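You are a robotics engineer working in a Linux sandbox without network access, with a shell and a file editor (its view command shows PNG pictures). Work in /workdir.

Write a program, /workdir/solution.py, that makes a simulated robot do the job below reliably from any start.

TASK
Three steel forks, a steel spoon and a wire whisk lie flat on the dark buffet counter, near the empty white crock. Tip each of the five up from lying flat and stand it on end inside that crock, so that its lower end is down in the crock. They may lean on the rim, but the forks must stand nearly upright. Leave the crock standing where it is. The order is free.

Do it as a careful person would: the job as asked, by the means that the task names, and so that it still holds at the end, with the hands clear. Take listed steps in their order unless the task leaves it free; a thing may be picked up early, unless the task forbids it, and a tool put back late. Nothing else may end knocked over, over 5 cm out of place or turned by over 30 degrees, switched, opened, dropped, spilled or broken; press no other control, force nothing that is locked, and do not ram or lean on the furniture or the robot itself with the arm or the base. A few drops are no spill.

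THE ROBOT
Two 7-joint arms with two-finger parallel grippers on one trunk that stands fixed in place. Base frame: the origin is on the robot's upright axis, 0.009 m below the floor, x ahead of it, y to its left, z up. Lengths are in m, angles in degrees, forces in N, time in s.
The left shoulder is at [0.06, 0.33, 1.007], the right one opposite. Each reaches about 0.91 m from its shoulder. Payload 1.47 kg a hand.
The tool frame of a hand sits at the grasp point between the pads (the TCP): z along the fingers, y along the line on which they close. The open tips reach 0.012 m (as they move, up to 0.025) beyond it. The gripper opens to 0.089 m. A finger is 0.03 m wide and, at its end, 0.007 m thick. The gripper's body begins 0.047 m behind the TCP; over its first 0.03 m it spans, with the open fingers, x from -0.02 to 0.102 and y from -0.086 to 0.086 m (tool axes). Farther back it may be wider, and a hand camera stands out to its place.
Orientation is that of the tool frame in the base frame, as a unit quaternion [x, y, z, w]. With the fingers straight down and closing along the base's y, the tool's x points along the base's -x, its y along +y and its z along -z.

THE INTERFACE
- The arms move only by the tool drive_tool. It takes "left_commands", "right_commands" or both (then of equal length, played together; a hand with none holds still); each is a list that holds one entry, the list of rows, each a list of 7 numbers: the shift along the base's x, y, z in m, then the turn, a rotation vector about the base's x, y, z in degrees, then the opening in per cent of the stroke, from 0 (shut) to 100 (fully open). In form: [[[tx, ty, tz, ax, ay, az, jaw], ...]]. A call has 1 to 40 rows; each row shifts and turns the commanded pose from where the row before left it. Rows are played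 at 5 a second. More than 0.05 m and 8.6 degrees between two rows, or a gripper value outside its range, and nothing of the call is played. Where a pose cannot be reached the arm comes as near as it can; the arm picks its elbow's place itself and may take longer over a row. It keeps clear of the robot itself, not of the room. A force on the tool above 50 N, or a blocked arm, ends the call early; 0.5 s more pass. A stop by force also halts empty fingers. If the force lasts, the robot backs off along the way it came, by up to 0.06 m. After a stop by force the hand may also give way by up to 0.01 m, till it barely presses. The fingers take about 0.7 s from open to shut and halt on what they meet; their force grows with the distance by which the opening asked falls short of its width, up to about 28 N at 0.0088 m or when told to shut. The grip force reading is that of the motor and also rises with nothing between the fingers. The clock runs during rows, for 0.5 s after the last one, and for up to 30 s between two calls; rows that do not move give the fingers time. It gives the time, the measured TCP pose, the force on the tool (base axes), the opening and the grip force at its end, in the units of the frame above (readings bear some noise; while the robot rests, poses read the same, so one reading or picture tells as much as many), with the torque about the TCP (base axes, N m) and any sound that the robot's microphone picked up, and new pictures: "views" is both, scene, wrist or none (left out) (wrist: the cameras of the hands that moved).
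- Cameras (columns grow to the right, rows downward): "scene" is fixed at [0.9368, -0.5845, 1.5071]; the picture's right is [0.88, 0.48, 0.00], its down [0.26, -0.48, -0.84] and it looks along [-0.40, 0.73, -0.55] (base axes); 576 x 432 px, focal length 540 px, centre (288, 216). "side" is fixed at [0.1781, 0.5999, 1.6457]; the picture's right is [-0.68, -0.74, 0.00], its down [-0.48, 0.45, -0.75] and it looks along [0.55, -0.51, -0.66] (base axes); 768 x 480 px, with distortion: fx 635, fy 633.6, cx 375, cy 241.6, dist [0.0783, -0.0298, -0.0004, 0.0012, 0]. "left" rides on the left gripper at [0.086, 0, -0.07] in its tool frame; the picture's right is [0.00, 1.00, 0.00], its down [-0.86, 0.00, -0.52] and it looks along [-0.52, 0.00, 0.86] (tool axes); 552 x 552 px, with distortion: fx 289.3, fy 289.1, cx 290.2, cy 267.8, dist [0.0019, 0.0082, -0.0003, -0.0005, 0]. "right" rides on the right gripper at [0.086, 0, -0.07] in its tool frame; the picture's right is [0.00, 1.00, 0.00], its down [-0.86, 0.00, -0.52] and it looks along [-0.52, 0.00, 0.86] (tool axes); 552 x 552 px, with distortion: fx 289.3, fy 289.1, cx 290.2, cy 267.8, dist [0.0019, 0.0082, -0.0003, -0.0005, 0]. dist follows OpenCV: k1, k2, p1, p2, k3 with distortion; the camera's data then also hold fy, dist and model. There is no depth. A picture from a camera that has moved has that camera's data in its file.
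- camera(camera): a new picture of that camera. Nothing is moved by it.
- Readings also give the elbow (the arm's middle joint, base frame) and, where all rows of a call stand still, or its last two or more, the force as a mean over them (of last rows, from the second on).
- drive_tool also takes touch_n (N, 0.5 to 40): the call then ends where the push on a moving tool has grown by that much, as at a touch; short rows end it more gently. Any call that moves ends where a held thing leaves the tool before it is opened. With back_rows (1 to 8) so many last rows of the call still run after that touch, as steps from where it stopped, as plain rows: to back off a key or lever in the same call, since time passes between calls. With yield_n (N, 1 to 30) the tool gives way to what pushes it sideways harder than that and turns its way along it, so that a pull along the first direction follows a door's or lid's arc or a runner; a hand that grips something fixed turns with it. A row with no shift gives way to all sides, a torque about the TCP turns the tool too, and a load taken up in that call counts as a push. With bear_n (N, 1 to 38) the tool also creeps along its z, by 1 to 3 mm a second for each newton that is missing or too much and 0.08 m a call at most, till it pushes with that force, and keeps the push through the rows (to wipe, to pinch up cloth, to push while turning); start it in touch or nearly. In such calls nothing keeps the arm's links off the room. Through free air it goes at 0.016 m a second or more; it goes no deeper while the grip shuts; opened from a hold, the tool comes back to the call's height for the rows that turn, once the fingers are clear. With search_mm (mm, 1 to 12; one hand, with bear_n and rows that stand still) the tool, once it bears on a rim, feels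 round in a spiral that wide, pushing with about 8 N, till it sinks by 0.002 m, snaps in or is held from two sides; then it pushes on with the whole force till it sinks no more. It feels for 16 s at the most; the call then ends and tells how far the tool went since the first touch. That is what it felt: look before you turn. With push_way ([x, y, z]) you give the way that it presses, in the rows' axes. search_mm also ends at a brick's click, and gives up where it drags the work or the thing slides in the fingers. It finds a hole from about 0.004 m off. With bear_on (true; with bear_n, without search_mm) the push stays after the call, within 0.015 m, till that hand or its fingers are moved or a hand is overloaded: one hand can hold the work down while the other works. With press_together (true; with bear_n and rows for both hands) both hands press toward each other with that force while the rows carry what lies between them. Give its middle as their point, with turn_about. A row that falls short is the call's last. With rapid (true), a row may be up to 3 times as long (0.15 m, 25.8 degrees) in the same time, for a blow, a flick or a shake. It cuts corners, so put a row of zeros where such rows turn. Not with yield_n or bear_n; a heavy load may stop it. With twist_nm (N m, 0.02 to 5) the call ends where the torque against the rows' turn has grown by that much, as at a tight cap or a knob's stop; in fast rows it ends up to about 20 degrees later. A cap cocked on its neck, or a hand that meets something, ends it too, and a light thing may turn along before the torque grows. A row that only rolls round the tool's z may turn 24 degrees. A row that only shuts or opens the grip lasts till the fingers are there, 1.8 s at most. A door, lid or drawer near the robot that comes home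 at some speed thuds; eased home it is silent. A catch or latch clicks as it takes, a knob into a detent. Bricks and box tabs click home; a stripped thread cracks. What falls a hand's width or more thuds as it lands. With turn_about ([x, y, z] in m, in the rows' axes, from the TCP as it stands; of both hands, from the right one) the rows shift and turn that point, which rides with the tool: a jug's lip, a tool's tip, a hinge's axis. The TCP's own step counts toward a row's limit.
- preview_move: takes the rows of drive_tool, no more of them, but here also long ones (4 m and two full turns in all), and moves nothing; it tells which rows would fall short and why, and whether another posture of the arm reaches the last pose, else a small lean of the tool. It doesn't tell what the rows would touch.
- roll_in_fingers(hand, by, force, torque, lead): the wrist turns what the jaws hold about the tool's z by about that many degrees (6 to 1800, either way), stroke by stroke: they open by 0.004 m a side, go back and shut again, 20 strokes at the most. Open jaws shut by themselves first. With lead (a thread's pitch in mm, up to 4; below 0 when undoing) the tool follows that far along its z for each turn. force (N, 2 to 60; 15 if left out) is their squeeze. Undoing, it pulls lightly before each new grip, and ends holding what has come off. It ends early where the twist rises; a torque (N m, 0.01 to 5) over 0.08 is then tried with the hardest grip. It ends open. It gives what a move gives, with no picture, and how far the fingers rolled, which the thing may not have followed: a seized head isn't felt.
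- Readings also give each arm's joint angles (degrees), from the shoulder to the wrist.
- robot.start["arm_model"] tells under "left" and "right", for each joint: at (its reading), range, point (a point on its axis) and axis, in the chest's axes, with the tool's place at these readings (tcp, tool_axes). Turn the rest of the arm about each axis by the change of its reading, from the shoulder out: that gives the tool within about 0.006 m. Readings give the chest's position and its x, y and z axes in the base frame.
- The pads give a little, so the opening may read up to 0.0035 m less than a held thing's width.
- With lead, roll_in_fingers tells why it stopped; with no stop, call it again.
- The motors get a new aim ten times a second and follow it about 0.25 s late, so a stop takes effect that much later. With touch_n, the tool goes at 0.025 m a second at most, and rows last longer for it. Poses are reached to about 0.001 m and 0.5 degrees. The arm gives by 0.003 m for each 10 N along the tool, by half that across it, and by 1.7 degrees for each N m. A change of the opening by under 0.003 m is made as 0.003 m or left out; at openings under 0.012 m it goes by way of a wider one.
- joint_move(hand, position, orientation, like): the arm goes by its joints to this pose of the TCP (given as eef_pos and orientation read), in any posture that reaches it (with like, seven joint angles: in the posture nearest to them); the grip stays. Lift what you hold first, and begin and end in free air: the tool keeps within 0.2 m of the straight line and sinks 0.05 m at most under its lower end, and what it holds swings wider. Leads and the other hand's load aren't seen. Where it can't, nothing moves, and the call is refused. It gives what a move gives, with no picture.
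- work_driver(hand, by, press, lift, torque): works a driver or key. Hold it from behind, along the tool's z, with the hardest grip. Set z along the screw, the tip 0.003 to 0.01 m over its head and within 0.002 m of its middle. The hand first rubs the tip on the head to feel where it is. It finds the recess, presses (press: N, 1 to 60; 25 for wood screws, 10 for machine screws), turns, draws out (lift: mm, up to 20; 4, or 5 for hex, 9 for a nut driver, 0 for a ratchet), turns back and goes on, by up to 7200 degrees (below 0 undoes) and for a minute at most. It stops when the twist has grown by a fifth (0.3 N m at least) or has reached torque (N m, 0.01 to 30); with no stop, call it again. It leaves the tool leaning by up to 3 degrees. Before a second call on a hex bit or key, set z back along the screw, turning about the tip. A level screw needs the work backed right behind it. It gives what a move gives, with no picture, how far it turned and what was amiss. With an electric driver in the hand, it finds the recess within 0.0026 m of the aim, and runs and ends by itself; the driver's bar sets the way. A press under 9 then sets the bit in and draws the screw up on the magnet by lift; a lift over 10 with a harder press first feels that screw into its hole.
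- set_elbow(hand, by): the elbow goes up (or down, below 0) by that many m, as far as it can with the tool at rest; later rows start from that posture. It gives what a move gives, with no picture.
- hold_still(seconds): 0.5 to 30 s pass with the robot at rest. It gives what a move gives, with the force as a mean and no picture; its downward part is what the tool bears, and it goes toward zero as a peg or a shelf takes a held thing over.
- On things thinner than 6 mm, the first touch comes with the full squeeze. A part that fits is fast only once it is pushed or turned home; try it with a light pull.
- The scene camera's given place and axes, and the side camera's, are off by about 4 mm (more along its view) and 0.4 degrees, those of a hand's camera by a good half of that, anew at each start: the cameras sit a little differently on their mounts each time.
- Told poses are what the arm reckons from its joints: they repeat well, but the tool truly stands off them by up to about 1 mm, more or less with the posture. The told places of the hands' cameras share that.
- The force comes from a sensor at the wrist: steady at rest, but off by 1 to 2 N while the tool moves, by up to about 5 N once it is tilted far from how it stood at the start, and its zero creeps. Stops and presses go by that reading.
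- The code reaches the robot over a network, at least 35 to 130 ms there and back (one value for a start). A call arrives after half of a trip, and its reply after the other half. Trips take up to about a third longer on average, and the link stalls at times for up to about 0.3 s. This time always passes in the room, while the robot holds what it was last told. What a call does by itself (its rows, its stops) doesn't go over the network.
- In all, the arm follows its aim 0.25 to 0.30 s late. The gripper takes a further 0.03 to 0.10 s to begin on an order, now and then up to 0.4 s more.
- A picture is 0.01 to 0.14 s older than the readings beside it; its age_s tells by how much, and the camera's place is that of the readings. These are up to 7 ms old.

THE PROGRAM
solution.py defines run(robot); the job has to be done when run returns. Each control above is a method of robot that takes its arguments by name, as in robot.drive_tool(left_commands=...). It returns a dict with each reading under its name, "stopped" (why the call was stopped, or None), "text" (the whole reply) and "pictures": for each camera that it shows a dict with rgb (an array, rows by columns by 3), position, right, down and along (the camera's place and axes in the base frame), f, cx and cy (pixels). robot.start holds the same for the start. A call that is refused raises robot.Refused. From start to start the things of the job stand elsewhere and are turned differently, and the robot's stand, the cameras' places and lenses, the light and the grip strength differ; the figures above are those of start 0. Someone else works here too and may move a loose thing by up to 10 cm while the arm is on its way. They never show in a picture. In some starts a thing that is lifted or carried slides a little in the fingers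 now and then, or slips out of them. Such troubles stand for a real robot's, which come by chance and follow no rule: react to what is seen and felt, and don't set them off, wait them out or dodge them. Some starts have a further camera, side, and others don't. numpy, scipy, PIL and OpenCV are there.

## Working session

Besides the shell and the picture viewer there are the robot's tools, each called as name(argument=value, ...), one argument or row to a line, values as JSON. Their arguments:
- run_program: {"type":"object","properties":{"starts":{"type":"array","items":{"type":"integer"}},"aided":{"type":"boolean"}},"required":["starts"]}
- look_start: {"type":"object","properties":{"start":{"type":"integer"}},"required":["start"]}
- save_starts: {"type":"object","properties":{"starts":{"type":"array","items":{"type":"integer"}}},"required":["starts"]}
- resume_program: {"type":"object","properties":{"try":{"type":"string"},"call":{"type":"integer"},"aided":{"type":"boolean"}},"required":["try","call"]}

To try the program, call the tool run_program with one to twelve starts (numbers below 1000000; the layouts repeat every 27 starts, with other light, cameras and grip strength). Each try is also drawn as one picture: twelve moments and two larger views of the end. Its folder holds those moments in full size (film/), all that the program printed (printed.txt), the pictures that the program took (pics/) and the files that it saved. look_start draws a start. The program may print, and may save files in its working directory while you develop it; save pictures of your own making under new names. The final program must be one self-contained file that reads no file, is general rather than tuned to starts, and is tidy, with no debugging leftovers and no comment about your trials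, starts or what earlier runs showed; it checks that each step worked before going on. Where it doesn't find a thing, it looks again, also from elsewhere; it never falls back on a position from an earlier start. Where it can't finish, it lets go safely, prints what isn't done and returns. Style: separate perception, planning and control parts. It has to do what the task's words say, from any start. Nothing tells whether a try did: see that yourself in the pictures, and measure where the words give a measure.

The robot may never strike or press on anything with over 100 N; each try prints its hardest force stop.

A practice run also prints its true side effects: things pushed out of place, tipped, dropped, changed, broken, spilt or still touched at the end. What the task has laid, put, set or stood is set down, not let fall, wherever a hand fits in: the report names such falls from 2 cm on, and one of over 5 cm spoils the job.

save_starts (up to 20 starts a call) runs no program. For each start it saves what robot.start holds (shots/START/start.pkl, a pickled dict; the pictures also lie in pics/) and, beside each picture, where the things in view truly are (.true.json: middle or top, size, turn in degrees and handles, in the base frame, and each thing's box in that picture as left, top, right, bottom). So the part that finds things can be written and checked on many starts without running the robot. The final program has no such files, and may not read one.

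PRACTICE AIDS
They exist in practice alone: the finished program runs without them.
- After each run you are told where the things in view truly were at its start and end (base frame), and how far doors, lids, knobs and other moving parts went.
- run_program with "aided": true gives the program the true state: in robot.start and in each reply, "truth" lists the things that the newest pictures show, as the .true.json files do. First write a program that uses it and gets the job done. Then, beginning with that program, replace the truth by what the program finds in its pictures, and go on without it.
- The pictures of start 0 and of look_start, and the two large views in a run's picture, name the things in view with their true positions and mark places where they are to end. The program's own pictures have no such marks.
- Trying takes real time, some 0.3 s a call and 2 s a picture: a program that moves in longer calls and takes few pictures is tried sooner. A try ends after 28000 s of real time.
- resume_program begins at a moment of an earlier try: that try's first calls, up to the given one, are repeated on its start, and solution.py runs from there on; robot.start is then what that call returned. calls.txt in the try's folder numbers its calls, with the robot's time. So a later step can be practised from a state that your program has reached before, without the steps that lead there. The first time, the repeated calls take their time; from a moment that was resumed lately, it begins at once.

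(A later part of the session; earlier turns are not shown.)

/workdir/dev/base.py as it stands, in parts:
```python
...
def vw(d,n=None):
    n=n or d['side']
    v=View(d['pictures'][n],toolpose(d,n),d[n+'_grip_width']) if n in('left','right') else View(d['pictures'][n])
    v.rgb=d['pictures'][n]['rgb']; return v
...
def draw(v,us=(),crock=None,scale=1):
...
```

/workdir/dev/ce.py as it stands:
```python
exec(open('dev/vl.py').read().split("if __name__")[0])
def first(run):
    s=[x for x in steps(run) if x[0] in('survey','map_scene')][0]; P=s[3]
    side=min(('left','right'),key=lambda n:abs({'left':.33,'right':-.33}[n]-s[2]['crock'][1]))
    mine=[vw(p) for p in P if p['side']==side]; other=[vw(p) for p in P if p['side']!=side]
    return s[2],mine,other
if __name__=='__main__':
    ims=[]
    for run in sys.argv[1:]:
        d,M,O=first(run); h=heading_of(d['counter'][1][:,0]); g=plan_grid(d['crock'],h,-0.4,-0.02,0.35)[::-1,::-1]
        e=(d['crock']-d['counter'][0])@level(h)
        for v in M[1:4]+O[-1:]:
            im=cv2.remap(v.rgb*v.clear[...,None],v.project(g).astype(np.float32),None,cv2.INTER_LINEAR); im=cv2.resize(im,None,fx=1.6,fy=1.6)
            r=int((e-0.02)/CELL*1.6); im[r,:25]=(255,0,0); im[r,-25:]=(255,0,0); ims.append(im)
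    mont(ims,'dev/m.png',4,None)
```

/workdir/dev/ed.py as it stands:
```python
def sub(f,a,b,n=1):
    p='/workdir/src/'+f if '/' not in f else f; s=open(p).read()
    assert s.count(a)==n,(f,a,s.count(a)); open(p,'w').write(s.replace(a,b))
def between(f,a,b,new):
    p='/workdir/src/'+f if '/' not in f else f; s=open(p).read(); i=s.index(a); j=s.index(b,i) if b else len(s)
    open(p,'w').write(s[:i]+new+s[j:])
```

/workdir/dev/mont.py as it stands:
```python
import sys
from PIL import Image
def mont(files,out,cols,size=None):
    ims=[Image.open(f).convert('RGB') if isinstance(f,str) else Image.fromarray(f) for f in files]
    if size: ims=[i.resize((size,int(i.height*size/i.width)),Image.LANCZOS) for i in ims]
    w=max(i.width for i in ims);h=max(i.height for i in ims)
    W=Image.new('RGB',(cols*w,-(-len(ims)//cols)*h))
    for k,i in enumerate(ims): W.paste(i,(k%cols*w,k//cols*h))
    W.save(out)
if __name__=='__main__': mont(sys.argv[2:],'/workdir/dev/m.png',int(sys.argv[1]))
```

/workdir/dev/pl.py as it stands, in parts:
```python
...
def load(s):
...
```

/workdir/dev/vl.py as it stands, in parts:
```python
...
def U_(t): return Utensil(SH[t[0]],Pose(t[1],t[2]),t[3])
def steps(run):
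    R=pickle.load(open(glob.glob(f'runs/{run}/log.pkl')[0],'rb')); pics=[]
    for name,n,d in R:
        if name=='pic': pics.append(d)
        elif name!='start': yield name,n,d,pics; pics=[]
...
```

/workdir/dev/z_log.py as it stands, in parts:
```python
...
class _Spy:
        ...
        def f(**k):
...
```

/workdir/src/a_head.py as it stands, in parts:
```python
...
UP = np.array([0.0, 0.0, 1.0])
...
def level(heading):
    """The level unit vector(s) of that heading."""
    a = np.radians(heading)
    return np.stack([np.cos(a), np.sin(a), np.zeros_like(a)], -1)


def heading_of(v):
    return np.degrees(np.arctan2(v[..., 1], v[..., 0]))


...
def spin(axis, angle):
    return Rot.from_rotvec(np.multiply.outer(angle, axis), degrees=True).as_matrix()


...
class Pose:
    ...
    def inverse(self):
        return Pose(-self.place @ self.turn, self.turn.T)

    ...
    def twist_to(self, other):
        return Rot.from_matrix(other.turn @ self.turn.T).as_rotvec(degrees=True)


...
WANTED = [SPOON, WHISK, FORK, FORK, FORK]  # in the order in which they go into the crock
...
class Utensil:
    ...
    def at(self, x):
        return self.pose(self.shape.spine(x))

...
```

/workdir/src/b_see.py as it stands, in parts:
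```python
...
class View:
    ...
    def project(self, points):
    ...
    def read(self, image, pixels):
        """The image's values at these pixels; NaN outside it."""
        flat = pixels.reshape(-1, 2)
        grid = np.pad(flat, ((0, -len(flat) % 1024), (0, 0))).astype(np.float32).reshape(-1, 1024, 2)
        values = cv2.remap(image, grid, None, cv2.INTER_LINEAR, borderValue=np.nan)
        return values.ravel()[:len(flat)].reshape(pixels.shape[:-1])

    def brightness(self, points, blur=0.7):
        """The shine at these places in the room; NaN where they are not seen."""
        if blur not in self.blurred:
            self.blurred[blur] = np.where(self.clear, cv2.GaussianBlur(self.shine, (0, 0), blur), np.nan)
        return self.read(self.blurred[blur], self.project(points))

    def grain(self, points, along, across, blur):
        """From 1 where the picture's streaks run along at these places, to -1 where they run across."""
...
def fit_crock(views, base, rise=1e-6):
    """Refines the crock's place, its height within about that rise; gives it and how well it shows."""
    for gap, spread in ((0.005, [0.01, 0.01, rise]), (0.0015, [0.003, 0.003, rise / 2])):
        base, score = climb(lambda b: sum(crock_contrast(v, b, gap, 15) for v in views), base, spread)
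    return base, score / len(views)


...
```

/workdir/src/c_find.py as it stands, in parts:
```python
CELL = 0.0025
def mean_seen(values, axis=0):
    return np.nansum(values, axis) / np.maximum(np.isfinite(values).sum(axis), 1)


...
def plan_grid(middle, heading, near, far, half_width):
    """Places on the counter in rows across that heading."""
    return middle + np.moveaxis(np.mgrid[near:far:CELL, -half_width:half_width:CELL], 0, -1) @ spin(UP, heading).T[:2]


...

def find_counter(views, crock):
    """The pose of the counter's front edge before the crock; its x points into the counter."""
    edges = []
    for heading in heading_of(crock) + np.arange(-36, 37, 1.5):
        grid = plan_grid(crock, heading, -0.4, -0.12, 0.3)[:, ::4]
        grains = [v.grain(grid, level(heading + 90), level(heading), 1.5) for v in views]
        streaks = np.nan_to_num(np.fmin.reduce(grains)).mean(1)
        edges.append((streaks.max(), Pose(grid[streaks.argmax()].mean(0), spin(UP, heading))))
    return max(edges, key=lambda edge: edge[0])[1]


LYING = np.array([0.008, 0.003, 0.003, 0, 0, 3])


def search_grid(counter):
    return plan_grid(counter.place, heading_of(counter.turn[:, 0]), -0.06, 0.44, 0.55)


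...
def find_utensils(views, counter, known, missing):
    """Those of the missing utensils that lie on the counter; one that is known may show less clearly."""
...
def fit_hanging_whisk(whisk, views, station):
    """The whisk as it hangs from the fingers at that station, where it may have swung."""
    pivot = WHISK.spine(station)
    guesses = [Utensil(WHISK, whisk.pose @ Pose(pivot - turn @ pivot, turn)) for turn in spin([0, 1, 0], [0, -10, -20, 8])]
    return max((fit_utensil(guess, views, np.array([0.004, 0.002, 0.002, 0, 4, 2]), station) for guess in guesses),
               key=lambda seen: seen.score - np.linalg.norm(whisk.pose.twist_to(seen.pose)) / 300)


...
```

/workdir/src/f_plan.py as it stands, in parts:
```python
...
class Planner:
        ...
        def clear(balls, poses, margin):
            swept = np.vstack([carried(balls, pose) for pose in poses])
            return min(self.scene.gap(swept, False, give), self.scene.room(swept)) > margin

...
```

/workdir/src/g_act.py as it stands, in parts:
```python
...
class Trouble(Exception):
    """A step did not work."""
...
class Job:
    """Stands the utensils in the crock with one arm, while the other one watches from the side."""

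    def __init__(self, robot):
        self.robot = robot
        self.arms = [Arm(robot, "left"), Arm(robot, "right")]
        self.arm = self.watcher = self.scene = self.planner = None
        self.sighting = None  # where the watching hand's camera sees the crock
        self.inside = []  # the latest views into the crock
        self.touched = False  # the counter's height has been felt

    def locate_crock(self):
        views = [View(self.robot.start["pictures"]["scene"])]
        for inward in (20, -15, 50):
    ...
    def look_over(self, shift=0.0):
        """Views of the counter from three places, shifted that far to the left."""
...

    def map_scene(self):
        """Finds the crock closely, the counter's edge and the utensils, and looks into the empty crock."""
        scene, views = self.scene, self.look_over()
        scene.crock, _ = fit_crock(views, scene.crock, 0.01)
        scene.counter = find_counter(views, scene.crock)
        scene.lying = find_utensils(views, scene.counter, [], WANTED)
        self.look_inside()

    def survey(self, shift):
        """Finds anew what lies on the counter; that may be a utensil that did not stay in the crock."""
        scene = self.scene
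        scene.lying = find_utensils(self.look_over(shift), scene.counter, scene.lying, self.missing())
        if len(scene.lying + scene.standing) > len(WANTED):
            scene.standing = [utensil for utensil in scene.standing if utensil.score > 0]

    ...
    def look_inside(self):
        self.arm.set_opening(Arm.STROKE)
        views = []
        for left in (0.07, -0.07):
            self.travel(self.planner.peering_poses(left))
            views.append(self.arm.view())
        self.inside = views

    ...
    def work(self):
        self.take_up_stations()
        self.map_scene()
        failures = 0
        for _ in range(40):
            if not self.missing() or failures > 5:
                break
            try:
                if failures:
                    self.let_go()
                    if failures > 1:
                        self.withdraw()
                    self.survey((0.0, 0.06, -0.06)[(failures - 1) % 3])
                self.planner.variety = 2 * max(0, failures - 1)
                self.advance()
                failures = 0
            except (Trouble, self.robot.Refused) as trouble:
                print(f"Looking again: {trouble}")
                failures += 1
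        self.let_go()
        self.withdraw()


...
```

```bash
cd /workdir && cat dev/vl.py | head -40; cat dev/base.py; python3 -c "
import json
d=json.load(open('shots/3/pics/000_scene.true.json'))
for t in d['things']: print(t)
print([k for k in d])
" | cut -c1-260
```

```text
# vl.py RUN step[,step] [max] : overlay pictures taken in these steps
exec(open('dev/base.py').read())
def U_(t): return Utensil(SH[t[0]],Pose(t[1],t[2]),t[3])
def steps(run):
    R=pickle.load(open(glob.glob(f'runs/{run}/log.pkl')[0],'rb')); pics=[]
    for name,n,d in R:
        if name=='pic': pics.append(d)
        elif name!='start': yield name,n,d,pics; pics=[]
if __name__=='__main__':
    ims=[]
    for run in sys.argv[1].split(','):
      for name,n,d,pics in steps(run):
        if name in sys.argv[2].split(',') or str(n) in sys.argv[2].split(','):
            us=[U_(t) for t in d['lying']+d['standing']]+[U_(t[0]) for t in d['held'] if name!='aim']
            for p in pics:
                im=draw(vw(p),us if not os.environ.get('RAW') else [],d['crock'] if not os.environ.get('RAW') else None); cv2.putText(im,f'{run} {name} {n}',(5,545),0,0.6,(255,255,0),2); ims.append(im)
    sl=eval('slice(%s)'%(sys.argv[3] if len(sys.argv)>3 else 12))
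    ims=ims[sl]; mont(ims,'dev/m.png',4 if len(ims)>6 else 3 if len(ims)>4 else 2,460 if len(ims)>6 else None)
import pickle,json,glob,time,sys,os
sys.path.insert(0,'/workdir/dev')
from mont import mont
exec(''.join(open(f).read() for f in sorted(glob.glob('/workdir/src/*.py'))))
SH={'fork':FORK,'spoon':SPOON,'whisk':WHISK}
def toolpose(d,n): return Pose(np.array(d[n+'_eef_pos']),Rot.from_quat(d[n+'_orientation']).as_matrix())
def vw(d,n=None):
    n=n or d['side']
    v=View(d['pictures'][n],toolpose(d,n),d[n+'_grip_width']) if n in('left','right') else View(d['pictures'][n])
    v.rgb=d['pictures'][n]['rgb']; return v
def truths(T):
    c=[t for t in T if t['name']=='cutlery crock']; C=np.array([*c[0]['centre'][:2],c[0]['foot_top_z'][0]]) if c else None
    U=[]
    for t in T:
        if t['name'] in SH:
            p=np.array([*t['centre'][:2],t['foot_top_z'][0] if C is None else C[2]])
            if t['name']=='whisk': p[:2]=(np.array(t['handles'][0])+0.079*level(t['yaw']))[:2]
            U.append(Utensil(SH[t['name']],Pose(p,spin(UP,t['yaw']))))
    return C,U
def err(u,U):
    c=[t for t in U if t.shape is u.shape]
    if not c: return 'none'
    t=min(c,key=lambda t:np.linalg.norm(t.pose.place-u.pose.place)); d=t.pose.inverse()@u.pose
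    return f"{u.shape.name[0]} {u.score:.2f} {np.round(d.place*1000).astype(int)} {heading_of(d.turn[:,0]):.0f}"
def draw(v,us=(),crock=None,scale=1):
    im=v.rgb.copy(); im[v.clear==0]=im[v.clear==0]//2+np.array([0,0,70],np.uint8); im=cv2.resize(im,None,fx=scale,fy=scale,interpolation=cv2.INTER_CUBIC)
    def dots(P,col):
        for p in (v.project(P)+0.5)*scale-0.5: cv2.circle(im,tuple(np.round(p*4).astype(int).tolist()),5,col,-1,shift=2)
    for u in us:
        if u.shape is WHISK:
            x=WHISK.stations(50); s=unit(np.cross(u.pose.turn[:,0],u.pose.place-v.origin))
            for k in(-1,1): dots(u.at(x)+k*np.outer(WHISK.half_width(x),s),(0,255,0))
        else: dots(u.pose(outline(u.shape,40)[0]),(255,0,0) if u.shape is FORK else (255,0,255))
    if crock is not None:
        for z in(0,CROCK_HEIGHT): dots(crock+z*UP+CROCK_RADIUS*level(np.arange(0,360,10.)),(0,200,255))
    return im
{'name': 'fork', 'centre': [0.606, 0.072, 0.854], 'size': [0.17, 0.023, 0.013], 'yaw': -1.0, 'tilt': 1, 'foot_top_z': [0.846, 0.862], 'box': [257, 316, 368, 343]}
{'name': 'fork', 'centre': [0.619, 0.174, 0.854], 'size': [0.17, 0.023, 0.013], 'yaw': -2.0, 'tilt': 0, 'foot_top_z': [0.847, 0.861], 'box': [253, 272, 355, 294]}
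{'name': 'fork', 'centre': [0.669, 0.272, 0.854], 'size': [0.17, 0.023, 0.013], 'yaw': 11.0, 'tilt': 0, 'foot_top_z': [0.848, 0.861], 'box': [273, 227, 361, 258]}
{'name': 'spoon', 'centre': [0.672, -0.001, 0.855], 'size': [0.165, 0.036, 0.014], 'yaw': 4.0, 'tilt': 0, 'foot_top_z': [0.848, 0.861], 'box': [315, 337, 427, 377]}
{'name': 'cutlery crock', 'centre': [0.78, 0.127, 0.915], 'size': [0.112, 0.107, 0.135], 'yaw': 7.0, 'tilt': 0, 'foot_top_z': [0.848, 0.983], 'box': [374, 202, 455, 311]}
{'name': 'whisk', 'centre': [0.674, 0.343, 0.874], 'size': [0.289, 0.056, 0.053], 'yaw': -2.0, 'tilt': 0, 'foot_top_z': [0.847, 0.901], 'handles': [[0.594, 0.343, 0.861]], 'box': [234, 189, 384, 230]}
['time_s', 'things']
```

```bash
cd /workdir && export OMP_NUM_THREADS=1 OPENBLAS_NUM_THREADS=1 && cat > dev/ce2.py <<'EOF'
exec(open('dev/ce.py').read().split("if __name__=='__main__'")[0])
RUNS=['019_start0','024_start1','020_start2','024_start3','024_start4','020_start5','020_start6','019_start7','020_start8','024_start9','019_start10','024_start12','024_start14','020_start16']
if __name__=='__main__':
    ims=[]
    for run in RUNS:
        d,M,O=first(run); h=heading_of(d['counter'][1][:,0]); g=plan_grid(d['crock'],h,-0.38,-0.08,0.35)[::-1,::-1]
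        e=(d['crock']-d['counter'][0])@level(h)
        print(run,len(M),round(e,3),round(h,1),round(heading_of(d['crock']),1),[np.round((v.origin-d['crock'])@spin(UP,h),2).tolist() for v in M[1:4]])
        P=[np.where(cv2.remap(v.clear,v.project(g).astype(np.float32),None,cv2.INTER_NEAREST)[...,None],cv2.remap(v.rgb,v.project(g).astype(np.float32),None,cv2.INTER_LINEAR),np.nan) for v in M[1:4]]
        im=np.nan_to_num(np.fmin.reduce(P)).astype(np.uint8); im=cv2.resize(im,None,fx=1.6,fy=1.6)
        r=int((e-0.08)/CELL*1.6); im[r,:25]=(255,0,0); im[r,-25:]=(255,0,0); cv2.putText(im,run,(5,15),0,0.5,(255,255,0),1); ims.append(im)
    mont(ims,'dev/m.png',4,None)
EOF
python3 dev/ce2.py
```

```text
019_start0 4 0.25 -3.1 4.4 [[-0.27, 0.15, 0.33], [-0.26, -0.04, 0.33], [-0.23, -0.2, 0.33]]
024_start1 6 0.25 -2.5 6.5 [[-0.28, 0.15, 0.34], [-0.26, -0.04, 0.34], [-0.22, -0.21, 0.34]]
020_start2 4 0.25 -3.1 10.4 [[-0.29, 0.13, 0.33], [-0.26, -0.06, 0.34], [-0.2, -0.22, 0.33]]
024_start3 6 0.262 -5.9 9.1 [[-0.29, 0.12, 0.34], [-0.26, -0.07, 0.34], [-0.2, -0.23, 0.34]]
024_start4 6 0.25 -38.9 -22.4 [[-0.3, 0.13, 0.32], [-0.26, -0.07, 0.33], [-0.2, -0.21, 0.32]]
020_start5 4 0.223 -6.5 2.5 [[-0.27, 0.15, 0.34], [-0.26, -0.04, 0.34], [-0.22, -0.21, 0.34]]
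020_start6 4 0.235 -3.1 8.9 [[-0.29, 0.13, 0.33], [-0.26, -0.06, 0.33], [-0.21, -0.22, 0.33]]
019_start7 4 0.252 7.2 23.7 [[-0.3, 0.11, 0.33], [-0.26, -0.08, 0.33], [-0.2, -0.24, 0.33]]
020_start8 4 0.25 -45.8 -32.3 [[-0.29, 0.15, 0.33], [-0.26, -0.06, 0.33], [-0.2, -0.2, 0.33]]
024_start9 6 0.25 5.9 17.9 [[-0.28, 0.14, 0.33], [-0.25, -0.06, 0.33], [-0.2, -0.22, 0.33]]
019_start10 4 0.237 -4.6 5.9 [[-0.28, 0.14, 0.34], [-0.26, -0.05, 0.34], [-0.21, -0.21, 0.34]]
024_start12 6 0.285 -1.7 8.8 [[-0.28, 0.14, 0.33], [-0.26, -0.05, 0.33], [-0.22, -0.21, 0.33]]
024_start14 6 0.25 -50.9 -34.4 [[-0.3, 0.13, 0.33], [-0.26, -0.07, 0.33], [-0.2, -0.21, 0.33]]
020_start16 4 0.248 6.3 21.3 [[-0.29, 0.12, 0.33], [-0.26, -0.07, 0.33], [-0.2, -0.23, 0.33]]
```

View /workdir/dev/m.png

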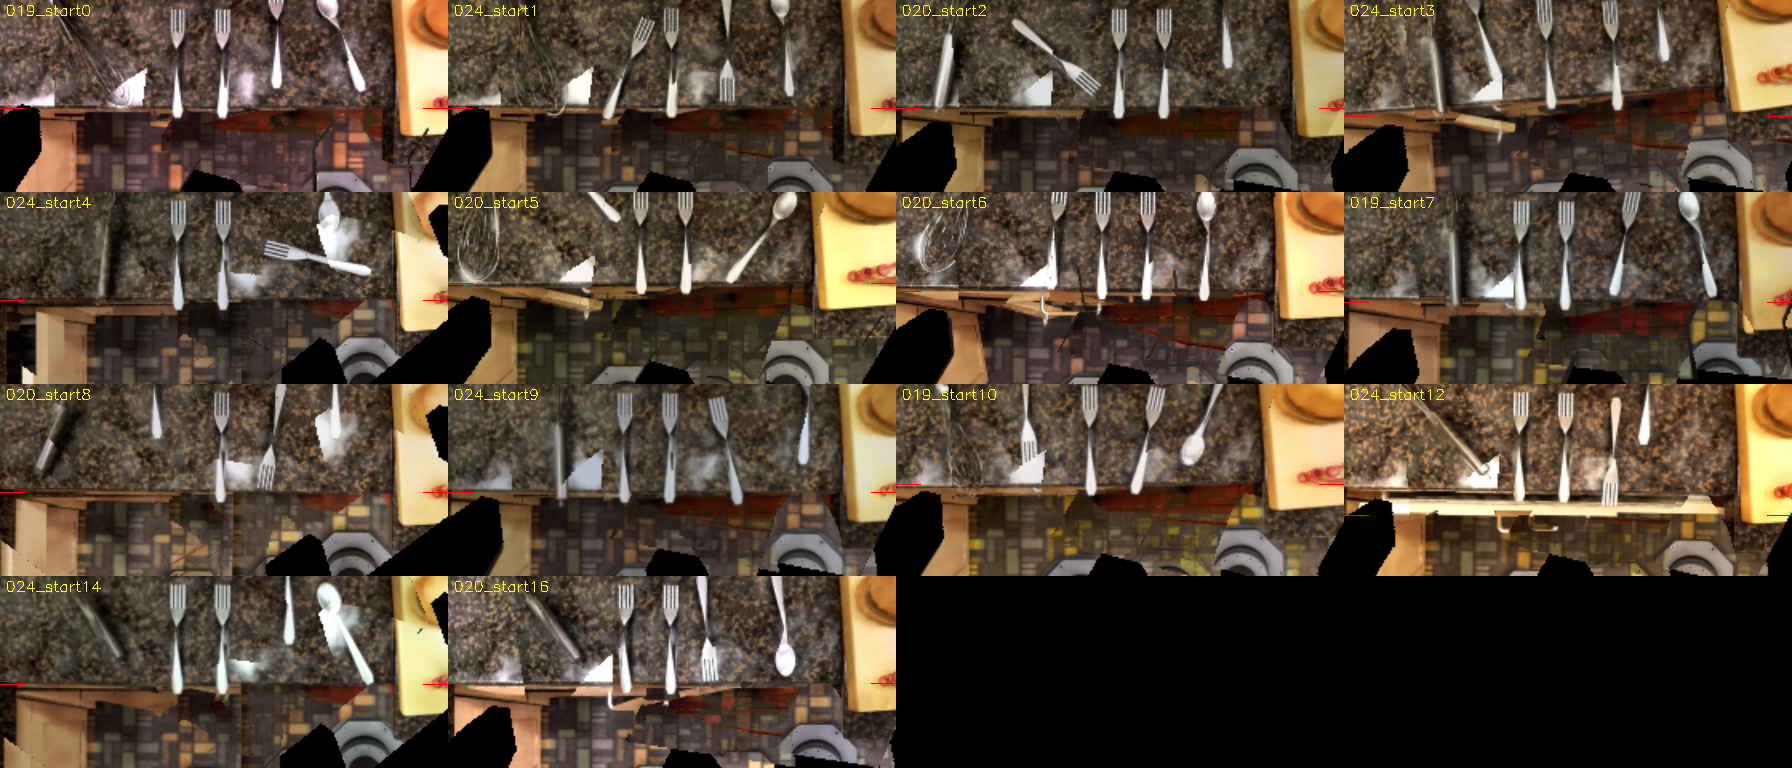

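```bash
cd /workdir && export OMP_NUM_THREADS=1 OPENBLAS_NUM_THREADS=1 && cat > dev/ce3.py <<'EOF'
exec(open('dev/ce2.py').read().split("if __name__=='__main__':\n")[0])
def agreement(views,grid,blur=1.5):
    ch=[np.sign(np.gradient(v.brightness(grid,blur),axis=1)) for v in views]
    return mean_seen(np.array([a*b for a,b in itertools.combinations(ch,2)]))
if __name__=='__main__':
    ims=[]
    for run in RUNS:
        d,M,O=first(run); h=heading_of(d['counter'][1][:,0]); g=plan_grid(d['crock'],h,-0.38,-0.08,0.35)[::-1,::-1]
        e=(d['crock']-d['counter'][0])@level(h)
        A=agreement(M[1:4],g)
        im=np.repeat((127+127*cv2.blur(A,(9,3)))[...,None],3,2).astype(np.uint8); im=cv2.resize(im,None,fx=1.6,fy=1.6)
        pr=A[:,20:-20].mean(1); st=np.nan_to_num(np.fmin.reduce([v.grain(g,level(h+90),level(h),1.5) for v in M[1:4]]))[:,20:-20].mean(1)
        for p,c in((pr,(255,0,0)),(st,(0,160,0))): cv2.polylines(im,[np.column_stack([100+200*p,np.arange(len(p))*1.6]).astype(np.int32)],False,c,1)
        r=int((e-0.08)/CELL*1.6); im[r,:25]=(255,0,0); im[r,-25:]=(255,0,0); cv2.putText(im,run,(5,15),0,0.5,(0,0,255),1); ims.append(im)
    mont(ims,'dev/m.png',4,None)
EOF
python3 dev/ce3.py
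```

```text
(no output)
```

View /workdir/dev/m.png

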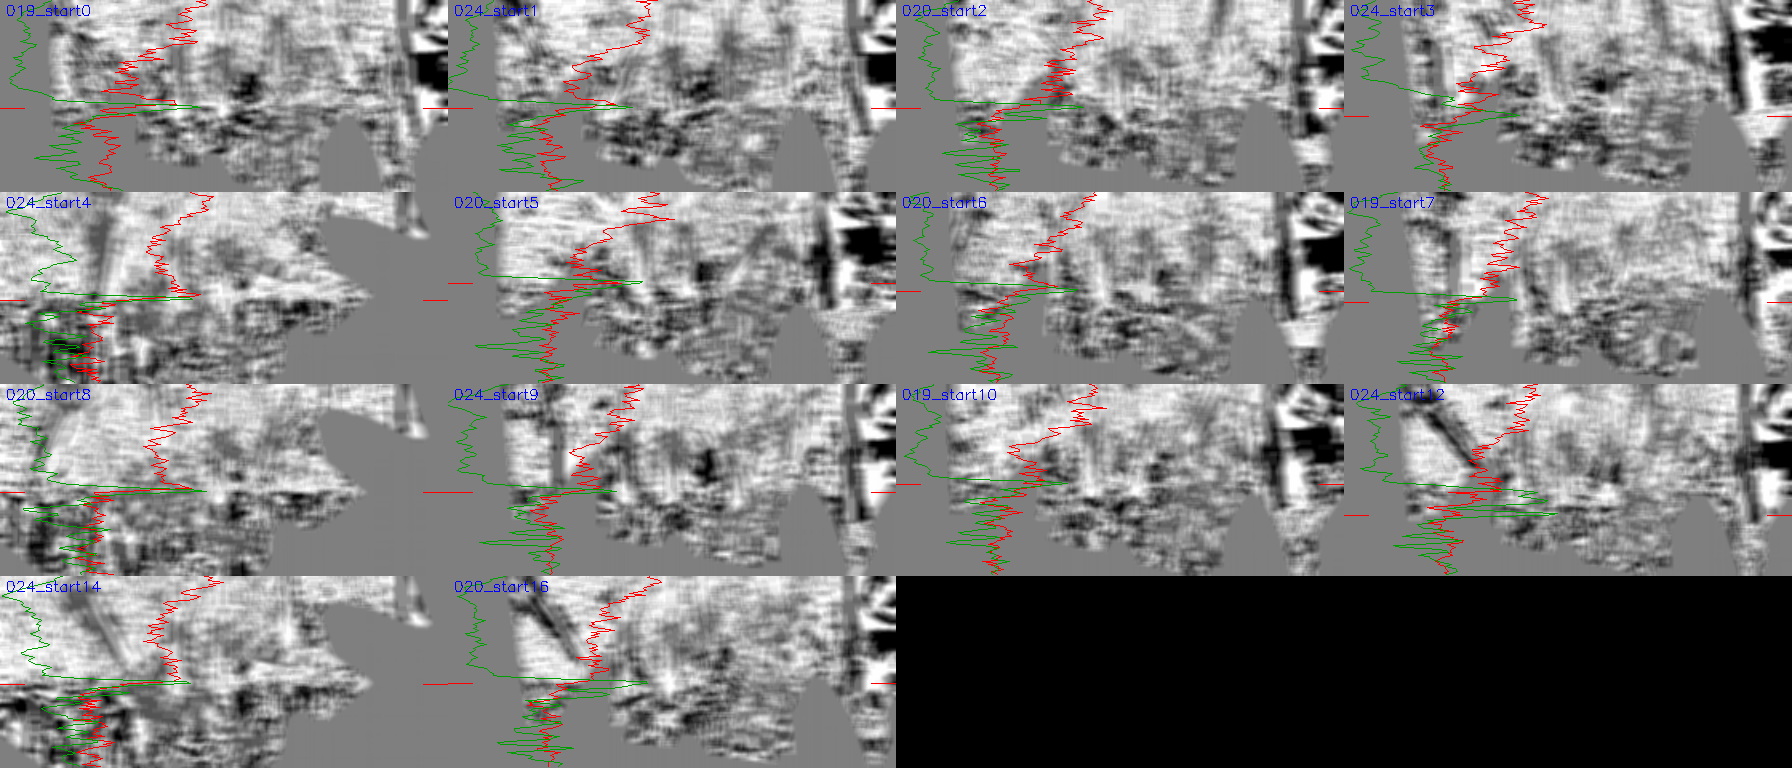

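```bash
cd /workdir && export OMP_NUM_THREADS=1 OPENBLAS_NUM_THREADS=1 && python3 - <<'EOF'
exec(open('/workdir/dev/ed.py').read())
print(open('/workdir/dev/ed.py').read())
EOF
cat > dev/ce4.py <<'EOF'
exec(open('dev/ce2.py').read().split("if __name__=='__main__':\n")[0])
def fc(views, crock, k=3):
    edges = []
    for heading in heading_of(crock) + np.arange(-36, 37, 0.75):
        grid = plan_grid(crock, heading, -0.4, -0.1, 0.3)[:, ::4]
        grains = [v.grain(grid, level(heading + 90), level(heading), 1.5) for v in views]
        streaks = np.nan_to_num(np.fmin.reduce(grains)).mean(1)
        onset = streaks[:-24] - np.max([streaks[i:i - 24] for i in range(k, 24)], 0)
        edges.append((onset.max(), Pose(grid[onset.argmax()].mean(0), spin(UP, heading))))
    return sorted(edges, key=lambda edge: -edge[0])
if __name__=='__main__':
    ims=[]
    for run in sys.argv[1:] or RUNS:
        d,M,O=first(run); C=d['crock']; out=[]
        for k in(3,4):
            E=fc(M[1:4],C,k); f=lambda e:f"{e[0]:.2f} {e[1].inverse()(C)[0]:.4f} {heading_of(e[1].turn[:,0]):.1f}"
            rival=[e for e in E if abs(e[1].inverse()(C)[0]-E[0][1].inverse()(C)[0])>0.008 or abs(e[1].twist_to(E[0][1])[2])>2.5][0]
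            out.append(f(E[0])+' / '+f(rival))
        print(run,' || '.join(out))
        P=fc(M[1:4],C,3)[0][1]; CELL=0.001; g=plan_grid(P.place,heading_of(P.turn[:,0]),-0.04,0.0401,0.3)[::-1,::-1]; CELL=0.0025
        v=M[1]; im=cv2.remap(v.rgb*v.clear[...,None],v.project(g).astype(np.float32),None,cv2.INTER_CUBIC)
        im[40,np.arange(600)%60<12]=(255,0,0); cv2.putText(im,run,(5,15),0,0.5,(255,255,0),1); im[-2:]=255; ims.append(im)
    mont(ims,'dev/m.png',2,None)
EOF
python3 dev/ce4.py
```

```text
def sub(f,a,b,n=1):
    p='/workdir/src/'+f if '/' not in f else f; s=open(p).read()
    assert s.count(a)==n,(f,a,s.count(a)); open(p,'w').write(s.replace(a,b))
def between(f,a,b,new):
    p='/workdir/src/'+f if '/' not in f else f; s=open(p).read(); i=s.index(a); j=s.index(b,i) if b else len(s)
    open(p,'w').write(s[:i]+new+s[j:])

019_start0 0.63 0.2475 -3.1 / 0.27 0.2400 -6.1 || 0.71 0.2500 -3.1 / 0.31 0.2425 -6.1
024_start1 0.60 0.2475 -3.3 / 0.34 0.2475 1.2 || 0.67 0.2475 -3.3 / 0.39 0.2475 1.2
020_start2 0.64 0.2475 -3.1 / 0.28 0.2325 1.4 || 0.71 0.2500 -3.1 / 0.33 0.2325 1.4
024_start3 0.60 0.2300 -2.2 / 0.31 0.2225 0.8 || 0.67 0.2300 -2.2 / 0.36 0.2250 0.8
024_start4 0.57 0.2475 -38.9 / 0.26 0.2325 -33.7 || 0.62 0.2500 -38.2 / 0.31 0.2325 -33.7
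020_start5 0.72 0.2225 -6.5 / 0.29 0.2150 -3.5 || 0.73 0.2225 -5.8 / 0.32 0.2300 -9.5
020_start6 0.60 0.2300 -3.9 / 0.24 0.2225 -6.9 || 0.69 0.2325 -3.9 / 0.29 0.2275 -0.9
019_start7 0.61 0.2475 6.4 / 0.23 0.2550 13.2 || 0.64 0.2500 6.4 / 0.26 0.2450 9.4
020_start8 0.63 0.2475 -46.6 / 0.24 0.2425 -49.6 || 0.72 0.2500 -46.6 / 0.30 0.2425 -43.6
024_start9 0.55 0.2475 5.1 / 0.24 0.2525 1.4 || 0.57 0.2500 5.1 / 0.29 0.2800 -1.6
019_start10 0.58 0.2350 -4.6 / 0.30 0.2300 -1.6 || 0.67 0.2375 -4.6 / 0.36 0.2325 -1.6
024_start12 0.65 0.2475 -3.2 / 0.32 0.2400 -0.2 || 0.76 0.2500 -3.2 / 0.37 0.2425 -0.2
024_start14 0.67 0.2475 -50.9 / 0.29 0.2325 -46.4 || 0.69 0.2500 -50.9 / 0.32 0.2350 -47.1
020_start16 0.72 0.2475 6.3 / 0.26 0.2525 2.5 || 0.72 0.2475 6.3 / 0.31 0.2425 9.3
```

View /workdir/dev/m.png

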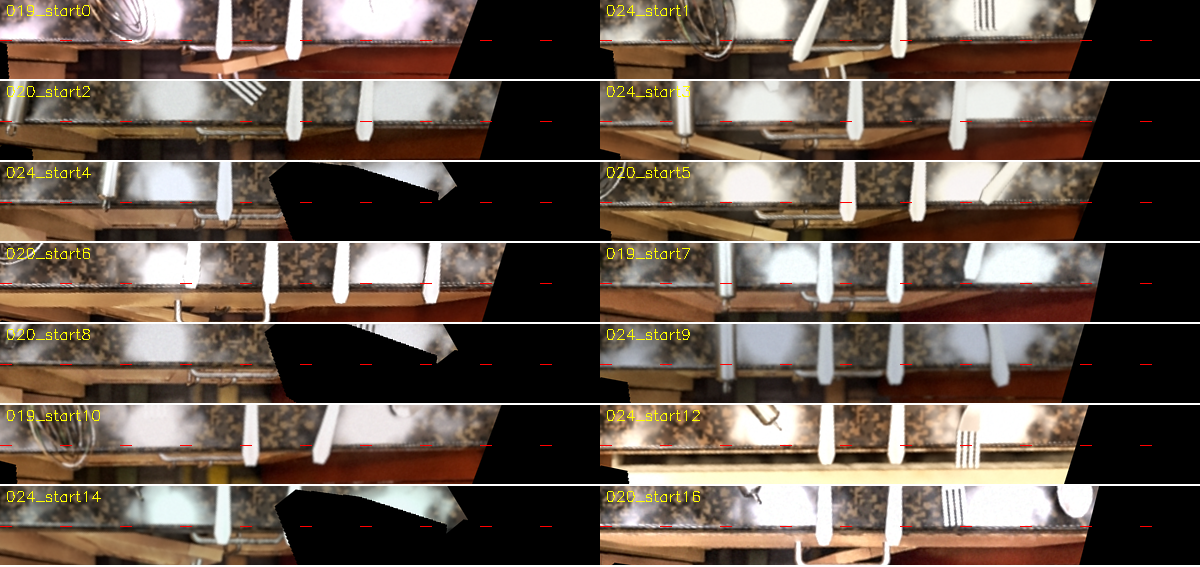

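```bash
cd /workdir && python3 - <<'EOF'
exec(open('/workdir/dev/ed.py').read())
between('c_find.py','def find_counter','LYING =','''def find_counter(views, crock):
    """The pose of the counter's front edge before the crock, with x into the counter; or None.

    Doors, drawers and the floor show straight lines too, but only the edge has plain stone behind it.
    """
    edges = []
    for heading in heading_of(crock) + np.arange(-36, 37, 0.75):
        grid = plan_grid(crock, heading, -0.4, -0.06, 0.3)[:, ::4]
        grains = [v.grain(grid, level(heading + 90), level(heading), 1.5) for v in views]
        streaks = np.nan_to_num(np.fmin.reduce(grains)).mean(1)
        onset = streaks[:-24] - np.max([streaks[behind:behind - 24] for behind in range(4, 24)], 0)
        edges.append((onset.max(), Pose(grid[onset.argmax()].mean(0), spin(UP, heading))))
    score, edge = max(edges, key=lambda pair: pair[0])
    return edge if score > 0.35 else None


''')
between('g_act.py','    def map_scene','    def survey','''    def map_scene(self):
        """Finds the crock closely, the counter's edge and the utensils, and looks into the empty crock."""
        scene = self.scene
        for shift in self.SHIFTS:
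            views = self.look_over(shift)
            scene.crock, _ = fit_crock(views, scene.crock, 0.01)
            counter = find_counter(views, scene.crock)
            if counter:
                scene.counter, scene.lying = counter, find_utensils(views, counter, [], WANTED)
                return self.look_inside()
        raise Trouble("the counter's edge was not found")

''')
sub('g_act.py','''watches from the side."""

''','''watches from the side."""

    SHIFTS = (0.0, 0.06, -0.06)  # each new look over the counter is from another place

''')
sub('g_act.py','self.survey((0.0, 0.06, -0.06)[(failures - 1) % 3])','self.survey(self.SHIFTS[(failures - 1) % 3])')
EOF
cat > dev/ce5.py <<'EOF'
exec(open('dev/ce2.py').read().split("if __name__=='__main__':\n")[0])
for run in RUNS:
    d,M,O=first(run); t=time.time(); P=find_counter(M[1:4],d['crock']); print(run,P.inverse()(d['crock'])[0].round(4),heading_of(P.turn[:,0]).round(1),round(time.time()-t,1),end=' | ')
EOF
python3 dev/ce5.py; for r in 024_start9 024_start14 024_start4 020_start0 020_start16 020_start2 020_start5 020_start6 020_start8 019_start7 019_start10; do echo; echo == $r; grep '^# ' runs/$r/printed.txt | grep -A3 '^# pick w' | grep -v '^# pick [fs]' | cut -c1-200; done
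```

```text
019_start0 0.25 -3.1 0.5 | 024_start1 0.2475 -3.3 0.5 | 020_start2 0.25 -3.1 0.5 | 024_start3 0.23 -2.2 0.6 | 024_start4 0.25 -38.2 0.6 | 020_start5 0.2225 -5.8 0.5 | 020_start6 0.2325 -3.9 0.5 | 019_start7 0.25 6.4 0.5 | 020_start8 0.25 -46.6 0.5 | 024_start9 0.25 5.1 0.6 | 019_start10 0.2375 -4.6 0.5 | 024_start12 0.25 -3.2 0.6 | 024_start14 0.25 -50.9 0.5 | 020_start16 0.2475 6.3 0.6 | 
== 024_start9
# pick w [0.713, 0.489, 0.843] 20 s0.65 aim 0.98 st 0.040 w 0.0403 [-8 -3 13] t169
# inspect True crock [0. 0. 0] score 0.00 shift [-0.  0. -0] turn [0. 0. 0] err [-10  10  -7] t82
# confirm [45, -40, 13, 75, 0, 0] dz -3 0.38, [-62 -10  -6] s[ 0 -1 -2] t82 | w[ -9 -20   5] t65

== 024_start14
# pick w [0.799, -0.263, 0.85] -24 s0.73 aim 0.79 st 0.040 w 0.0424 [-2  1  4] t2
# inspect True crock [0. 0. 0] score 0.00 shift [-0.  0. -0] turn [0. 0. 0] err [-3  5 -1] t89
# confirm [45, -50, 13, 75, 0, 0] dz 1 0.62, [-19  14  -6] s[ 0 -1  0] t82 | w[ -6 -15   0] t102

== 024_start4
# pick w [0.897, -0.084, 0.86] -21 s0.73 aim 0.91 st -0.050 w 0.0203 [-6 -3  5] t16
# pick w [0.809, -0.118, 0.86] -17 s0.00 aim 0.82 st 0.040 w 0.0423 [-2  0  3] t1
# inspect False crock [0. 0. 0] score 0.65 shift [ 2.  1. -0] turn [ 0.  2. -1] err [-2  5  1] t86
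# inspect False crock [0. 0. 0] score 0.62 shift [-4.  3. -2] turn [-0.  1. -1] err [ 1  3 -5] t89
# inspect True crock [0. 0. 0] score 0.62 shift [-4.  3. -2] turn [-0.  1. -1] err [ 1  3 -5] t87

== 020_start0
# pick w [0.764, 0.305, 0.859] -148 s0.80 aim 0.63 st -0.025 w 0.0203 [5 3 1] t4
# inspect True crock [ 6.2,  2. , -0. ], 0.54 score 0.00 shift [ 0. -0. -0] turn [0. 0. 0] err [-1 -1 -7] t95
# confirm [45, -10, 14, 33, 8, 0] dz -4 0.57, [  2 -23  -4] crock [-0.1,  0.6,  0. ], 0.74 s[-10  -3  -1] t81 | w[-3  6 -4] t73

== 020_start16
# pick w [0.652, 0.503, 0.855] 39 s0.78 aim 1.03 st 0.040 w 0.0407 [-5 -4  2] t2
# inspect False crock [-6.1, -3.4,  0. ], 0.53 score 0.68 shift [-3. -1. -0] turn [-0. -1.  4] err [-4 -2 -8] t88
# inspect True crock [-6. , -3.4, -0. ], 0.56 score 0.68 shift [-3. -1. -0] turn [-0. -1.  4] err [-4  0 -8] t87
# confirm [45, -20, 14, 75, 0, 0] dz -5 0.63, [-3 -1 -0] crock [-0. ,  1.2,  0. ], 0.71 s[ 0  1 -1] t86 | w[-3 -4 -3] t83

== 020_start2
# pick w [0.714, 0.406, 0.856] -16 s0.85 aim 1.06 st 0.040 w 0.0436 [ 2 -1  2] t2
# inspect True crock [-0.7,  5.2, -0. ], 0.54 score 0.00 shift [ 0. -0.  0] turn [0. 0. 0] err [-2 -1 -1] t87
# confirm [45, 0, 14, 75, 0, 0] dz 2 0.66, [-4  1  4] crock [1. , 0.1, 0. ], 0.58 s[ 0  2 -1] t82 | w[-4 -2  1] t80

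== 020_start5
# pick w [0.73, 0.32, 0.856] 166 s0.75 aim 0.65 st -0.025 w 0.0206 [5 0 2] t1
# inspect True crock [-1.6,  4. ,  0. ], 0.56 score 0.00 shift [-0. -0. -0] turn [0. 0. 0] err [-2  0 -5] t86
# confirm [45, 0, 14, 33, 0, 0] dz -2 0.42, [  1 -20  -5] crock [-0.5,  0.6,  0. ], 0.72 s[-1  0 -2] t83 | w[10  0 11] t56

== 020_start6
# pick w [0.743, 0.355, 0.846] 152 s0.77 aim 0.66 st -0.025 w 0.0216 [4 0 2] t7
# PREVIEW left hand would fall short: row 22, 23, 24, 25 (row 22: joint 3, 7 at its end (1 is at the shoulder); short by 0.001 m and 4.0 degrees; another posture of the arm reaches the last pose)
# PREVIEW left hand would fall short: row 22, 23, 24, 25 (row 22: joint 3, 7 at its end (1 is at the shoulder); short by 0.002 m and 7.0 degrees; another posture of the arm reaches the last pose)
# PREVIEW left hand would fall short: row 22, 23, 24, 25 (row 22: joint 3, 7 at its end (1 is at the shoulder); short by 0.006 m and 8.0 degrees; another posture of the arm reaches the last pose)
--
# pick w [0.743, 0.355, 0.846] 152 s0.76 aim 0.67 st -0.025 w 0.0221 [2 1 2] t0
# inspect True crock [-0.8,  2.4,  0. ], 0.6 score 0.00 shift [-0. -0.  0] turn [0. 0. 0] err [-1  1 -2] t86
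# confirm [45, 0, 14, 33, 0, 0] dz 1 0.69, [  2 -18  -1] crock [-0.4,  0.2, -0. ], 0.73 s[ 2  0 -1] t82 | w[-3 -2 -2] t72

== 020_start8
# pick w [0.843, -0.155, 0.853] -60 s0.66 aim 0.94 st -0.050 w 0.0199 [-7  0  4] t37
# pick w [0.819, -0.2, 0.853] -46 s0.00 aim 0.99 st 0.040 w 0.0408 [-8  0  9] t37
# inspect False crock [-1.9, -5.3,  0. ], 0.39 score 0.57 shift [13.  6.  0] turn [-0. -3. -4] err [  0   8 -10] t86
# inspect False crock [-2.1, -5. ,  0. ], 0.43 score 0.52 shift [15.  5. -2] turn [-0. -7. -3] err [-1  2 -8] t87
# inspect True crock [-2.4, -4.7,  0. ], 0.41 score 0.52 shift [15.  5. -2] turn [-0. -7. -3] err [-1  3 -8] t83

== 019_start7
# pick w [0.64, 0.501, 0.843] 8 s0.79 aim 0.98 st 0.040 w 0.0416
# inspect score 0.46 shift [-1.  0. -2.] turn [ -1. -10.   1.] err [-5 -1 -4] t78
# inspect score 0.60 shift [-0.  0. -4.] turn [ -1. -11.   1.] err [-2 -1 -5] t87
# inspect score 0.61 shift [-1.  0. -3.] turn [ -3. -12.   0.] err [-2 -1 -5] t86

== 019_start10
# pick w [0.672, 0.343, 0.848] -166 s0.73 aim 0.77 st 0.040 w 0.0441
# inspect score 0.69 shift [ 2.  0. -4.] turn [ -1. -21.  -0.] err [-4  4  1] t88
# PREVIEW left hand would fall short: row 11, 12 (row 11: the arm is stretched; short by 0.012 m and 3.0 degrees; another posture of the arm reaches the last pose)
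# PREVIEW left hand would fall short: row 12, 13 (row 12: the arm is stretched; short by 0.01 m and 1.0 degrees; another posture of the arm reaches the last pose)
```

```bash
cd /workdir && export OMP_NUM_THREADS=1 OPENBLAS_NUM_THREADS=1 && cat > dev/wi.py <<'EOF'
exec(open('dev/vl.py').read().split("if __name__")[0])
ims=[]
for run in sys.argv[1:]:
    for name,n,d,pics in steps(run):
        if name=='inspect' and d['held'][0][0][0]=='whisk':
            u=U_(d['held'][0][0]); V=[vw(p) for p in pics][::-1]; s=fit_hanging_whisk(u,V,d['held'][0][1])
            t=[t for t in d['truth'] or [] if t['name']=='whisk']
            print(run,n,'score',round(s.score,2),'foot moved',np.round(1e3*(s.at(-0.144)-u.at(-0.144))),'top',np.round(1e3*(s.at(0.144)-u.at(0.144))), *([ 'handle err before/after',np.round(1e3*(u.at(-0.079)-t[0]['handles'][0])),np.round(1e3*(s.at(-0.079)-t[0]['handles'][0]))] if t else []))
            for v in V:
                c=v.project(u.at(0.0)).astype(int).clip(150,402) if v is V[1] else None
                for us in([u],[s]):
                    im=draw(v,us); ims.append(cv2.resize(im if c is None else im[c[1]-150:c[1]+150,c[0]-150:c[0]+150],(460,460)))
            break
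mont(ims,'dev/m.png',4,None)
EOF
python3 dev/wi.py 024_start9 024_start14; awk '/^# pick w/{f=1} f{print} /^# confirm/{if(f)exit}' runs/024_start9/printed.txt | cut -c1-190 | head -50
```

```text
024_start9 89 score 0.88 foot moved [5. 2. 3.] top [-3. -6.  3.] handle err before/after [-4.  3. -6.] [-1.  3. -3.]
024_start14 75 score 0.61 foot moved [-3. 10.  3.] top [ 2. -8.  3.] handle err before/after [-2.  7. -1.] [-4. 13.  2.]
# pick w [0.713, 0.489, 0.843] 20 s0.65 aim 0.98 st 0.040 w 0.0403 [-8 -3 13] t169
      85 drive l {} t 160.1 [0.7469, 0.3678, 1.012] F [0.2, -0.2, -1.1] w 0.0403 q [-46, 30, 38, 96, 65, 42, -108]  
      0      > wh [0.743, 0.371, 0.978] y-43 t112
      87 drive l {} t 163.2 [0.7978, 0.269, 1.1756] F [0.2, 0.0, -1.3] w 0.0403 q [-42, 34, 48, 85, 95, 43, -125]  
      0      > wh [0.807, 0.259, 1.144] y130 t82
      88 drive r {'views': 'wrist'} t 164.1 [0.6089, -0.2228, 1.2626] F [-0.4, -0.3, 0.6] w 0.0889 q [-11, 4, -1, 87, 65, 85, -89]  
      89 drive l {'views': 'wrist'} t 165.0 [0.7976, 0.269, 1.1755] F [0.1, 0.0, -1.4] w 0.0403 q [-42, 34, 48, 86, 95, 43, -124]  
# inspect True crock [0. 0. 0] score 0.00 shift [-0.  0. -0] turn [0. 0. 0] err [-10  10  -7] t82
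      90 drive l {'touch_n': 2} t 172.2 [0.8049, 0.2749, 1.0428] F [0.2, 0.1, -1.4] w 0.0403 q [-42, 46, 47, 89, 97, 45, -138]  
      0      > wh [0.813, 0.264, 1.011] y110 t82
      91 drive l {'touch_n': 1.5} t 177.1 [0.805, 0.275, 1.0253] F [0.3, 0.0, 0.1] w 0.0403 q [-41, 48, 46, 88, 97, 46, -139]  stopped in row 21 (left hand): the force on the tool changed by
      0      > wh [0.813, 0.265, 0.994] y109 t82
      92 drive l {} t 177.9 [0.8049, 0.2753, 1.026] F [0.1, 0.1, -1.5] w 0.0403 q [-41, 48, 46, 88, 97, 46, -139]  
      0      > wh [0.812, 0.265, 0.994] y109 t82
      93 drive l {'touch_n': 1.2} t 181.0 [0.8218, 0.2884, 1.0254] F [-0.2, 0.1, -1.2] w 0.0403 q [-40, 50, 45, 84, 95, 45, -130]  
      0      > wh [0.827, 0.275, 0.994] y82 t82
      94 drive l {} t 182.5 [0.8219, 0.2885, 1.0253] F [-0.1, 0.1, -0.5] w 0.0657 q [-40, 50, 45, 84, 95, 45, -130]  
      0      > wh [0.815, 0.294, 0.991] y92 t71
      95 drive l {} t 185.7 [0.7398, 0.3352, 1.0623] F [0.1, -0.1, -0.5] w 0.0657 q [-55, 34, 48, 103, 98, 54, -129]  
      0      > wh [0.779, 0.288, 0.981] y128 t65; sp [0.818, 0.229, 0.93] y143 t82
      96 drive l {} t 187.2 [0.7398, 0.3352, 1.0626] F [0.3, -0.2, -0.6] w 0.0889 q [-55, 34, 48, 103, 98, 54, -129]  
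      97 joint l {} t 188.9 [0.6923, 0.3339, 1.0441] F [0.1, -0.1, -0.5] w 0.0889 q [-28, 10, 19, 111, 75, 41, -94]  
      98 joint l {} t 190.3 [0.6618, 0.3398, 1.0626] F [0.3, -0.2, 0.0] w 0.0889 q [-23, -1, 21, 122, 70, 19, -81] [20, 0, -20, 0, 0, 0, 0] 
      99 drive l {'views': 'wrist'} t 191.2 [0.6621, 0.3399, 1.0627] F [0.1, -0.1, -0.2] w 0.0889 q [-23, -1, 21, 122, 70, 19, -81]  
      100 joint l {} t 193.1 [0.6518, 0.2175, 1.0626] F [0.4, -0.4, 0.0] w 0.0889 q [2, 11, 28, 109, 101, -32, -86]  
      101 joint l {} t 194.1 [0.6483, 0.2002, 1.0635] F [-0.1, -0.5, -0.3] w 0.0889 q [4, 15, 30, 101, 108, -40, -93]  
      102 drive l {'views': 'wrist'} t 195.0 [0.648, 0.2008, 1.0629] F [0.3, -0.2, -0.2] w 0.0889 q [4, 16, 30, 101, 108, -41, -93]  
# confirm [45, -40, 13, 75, 0, 0] dz -3 0.38, [-62 -10  -6] s[ 0 -1 -2] t82 | w[ -9 -20   5] t65
```

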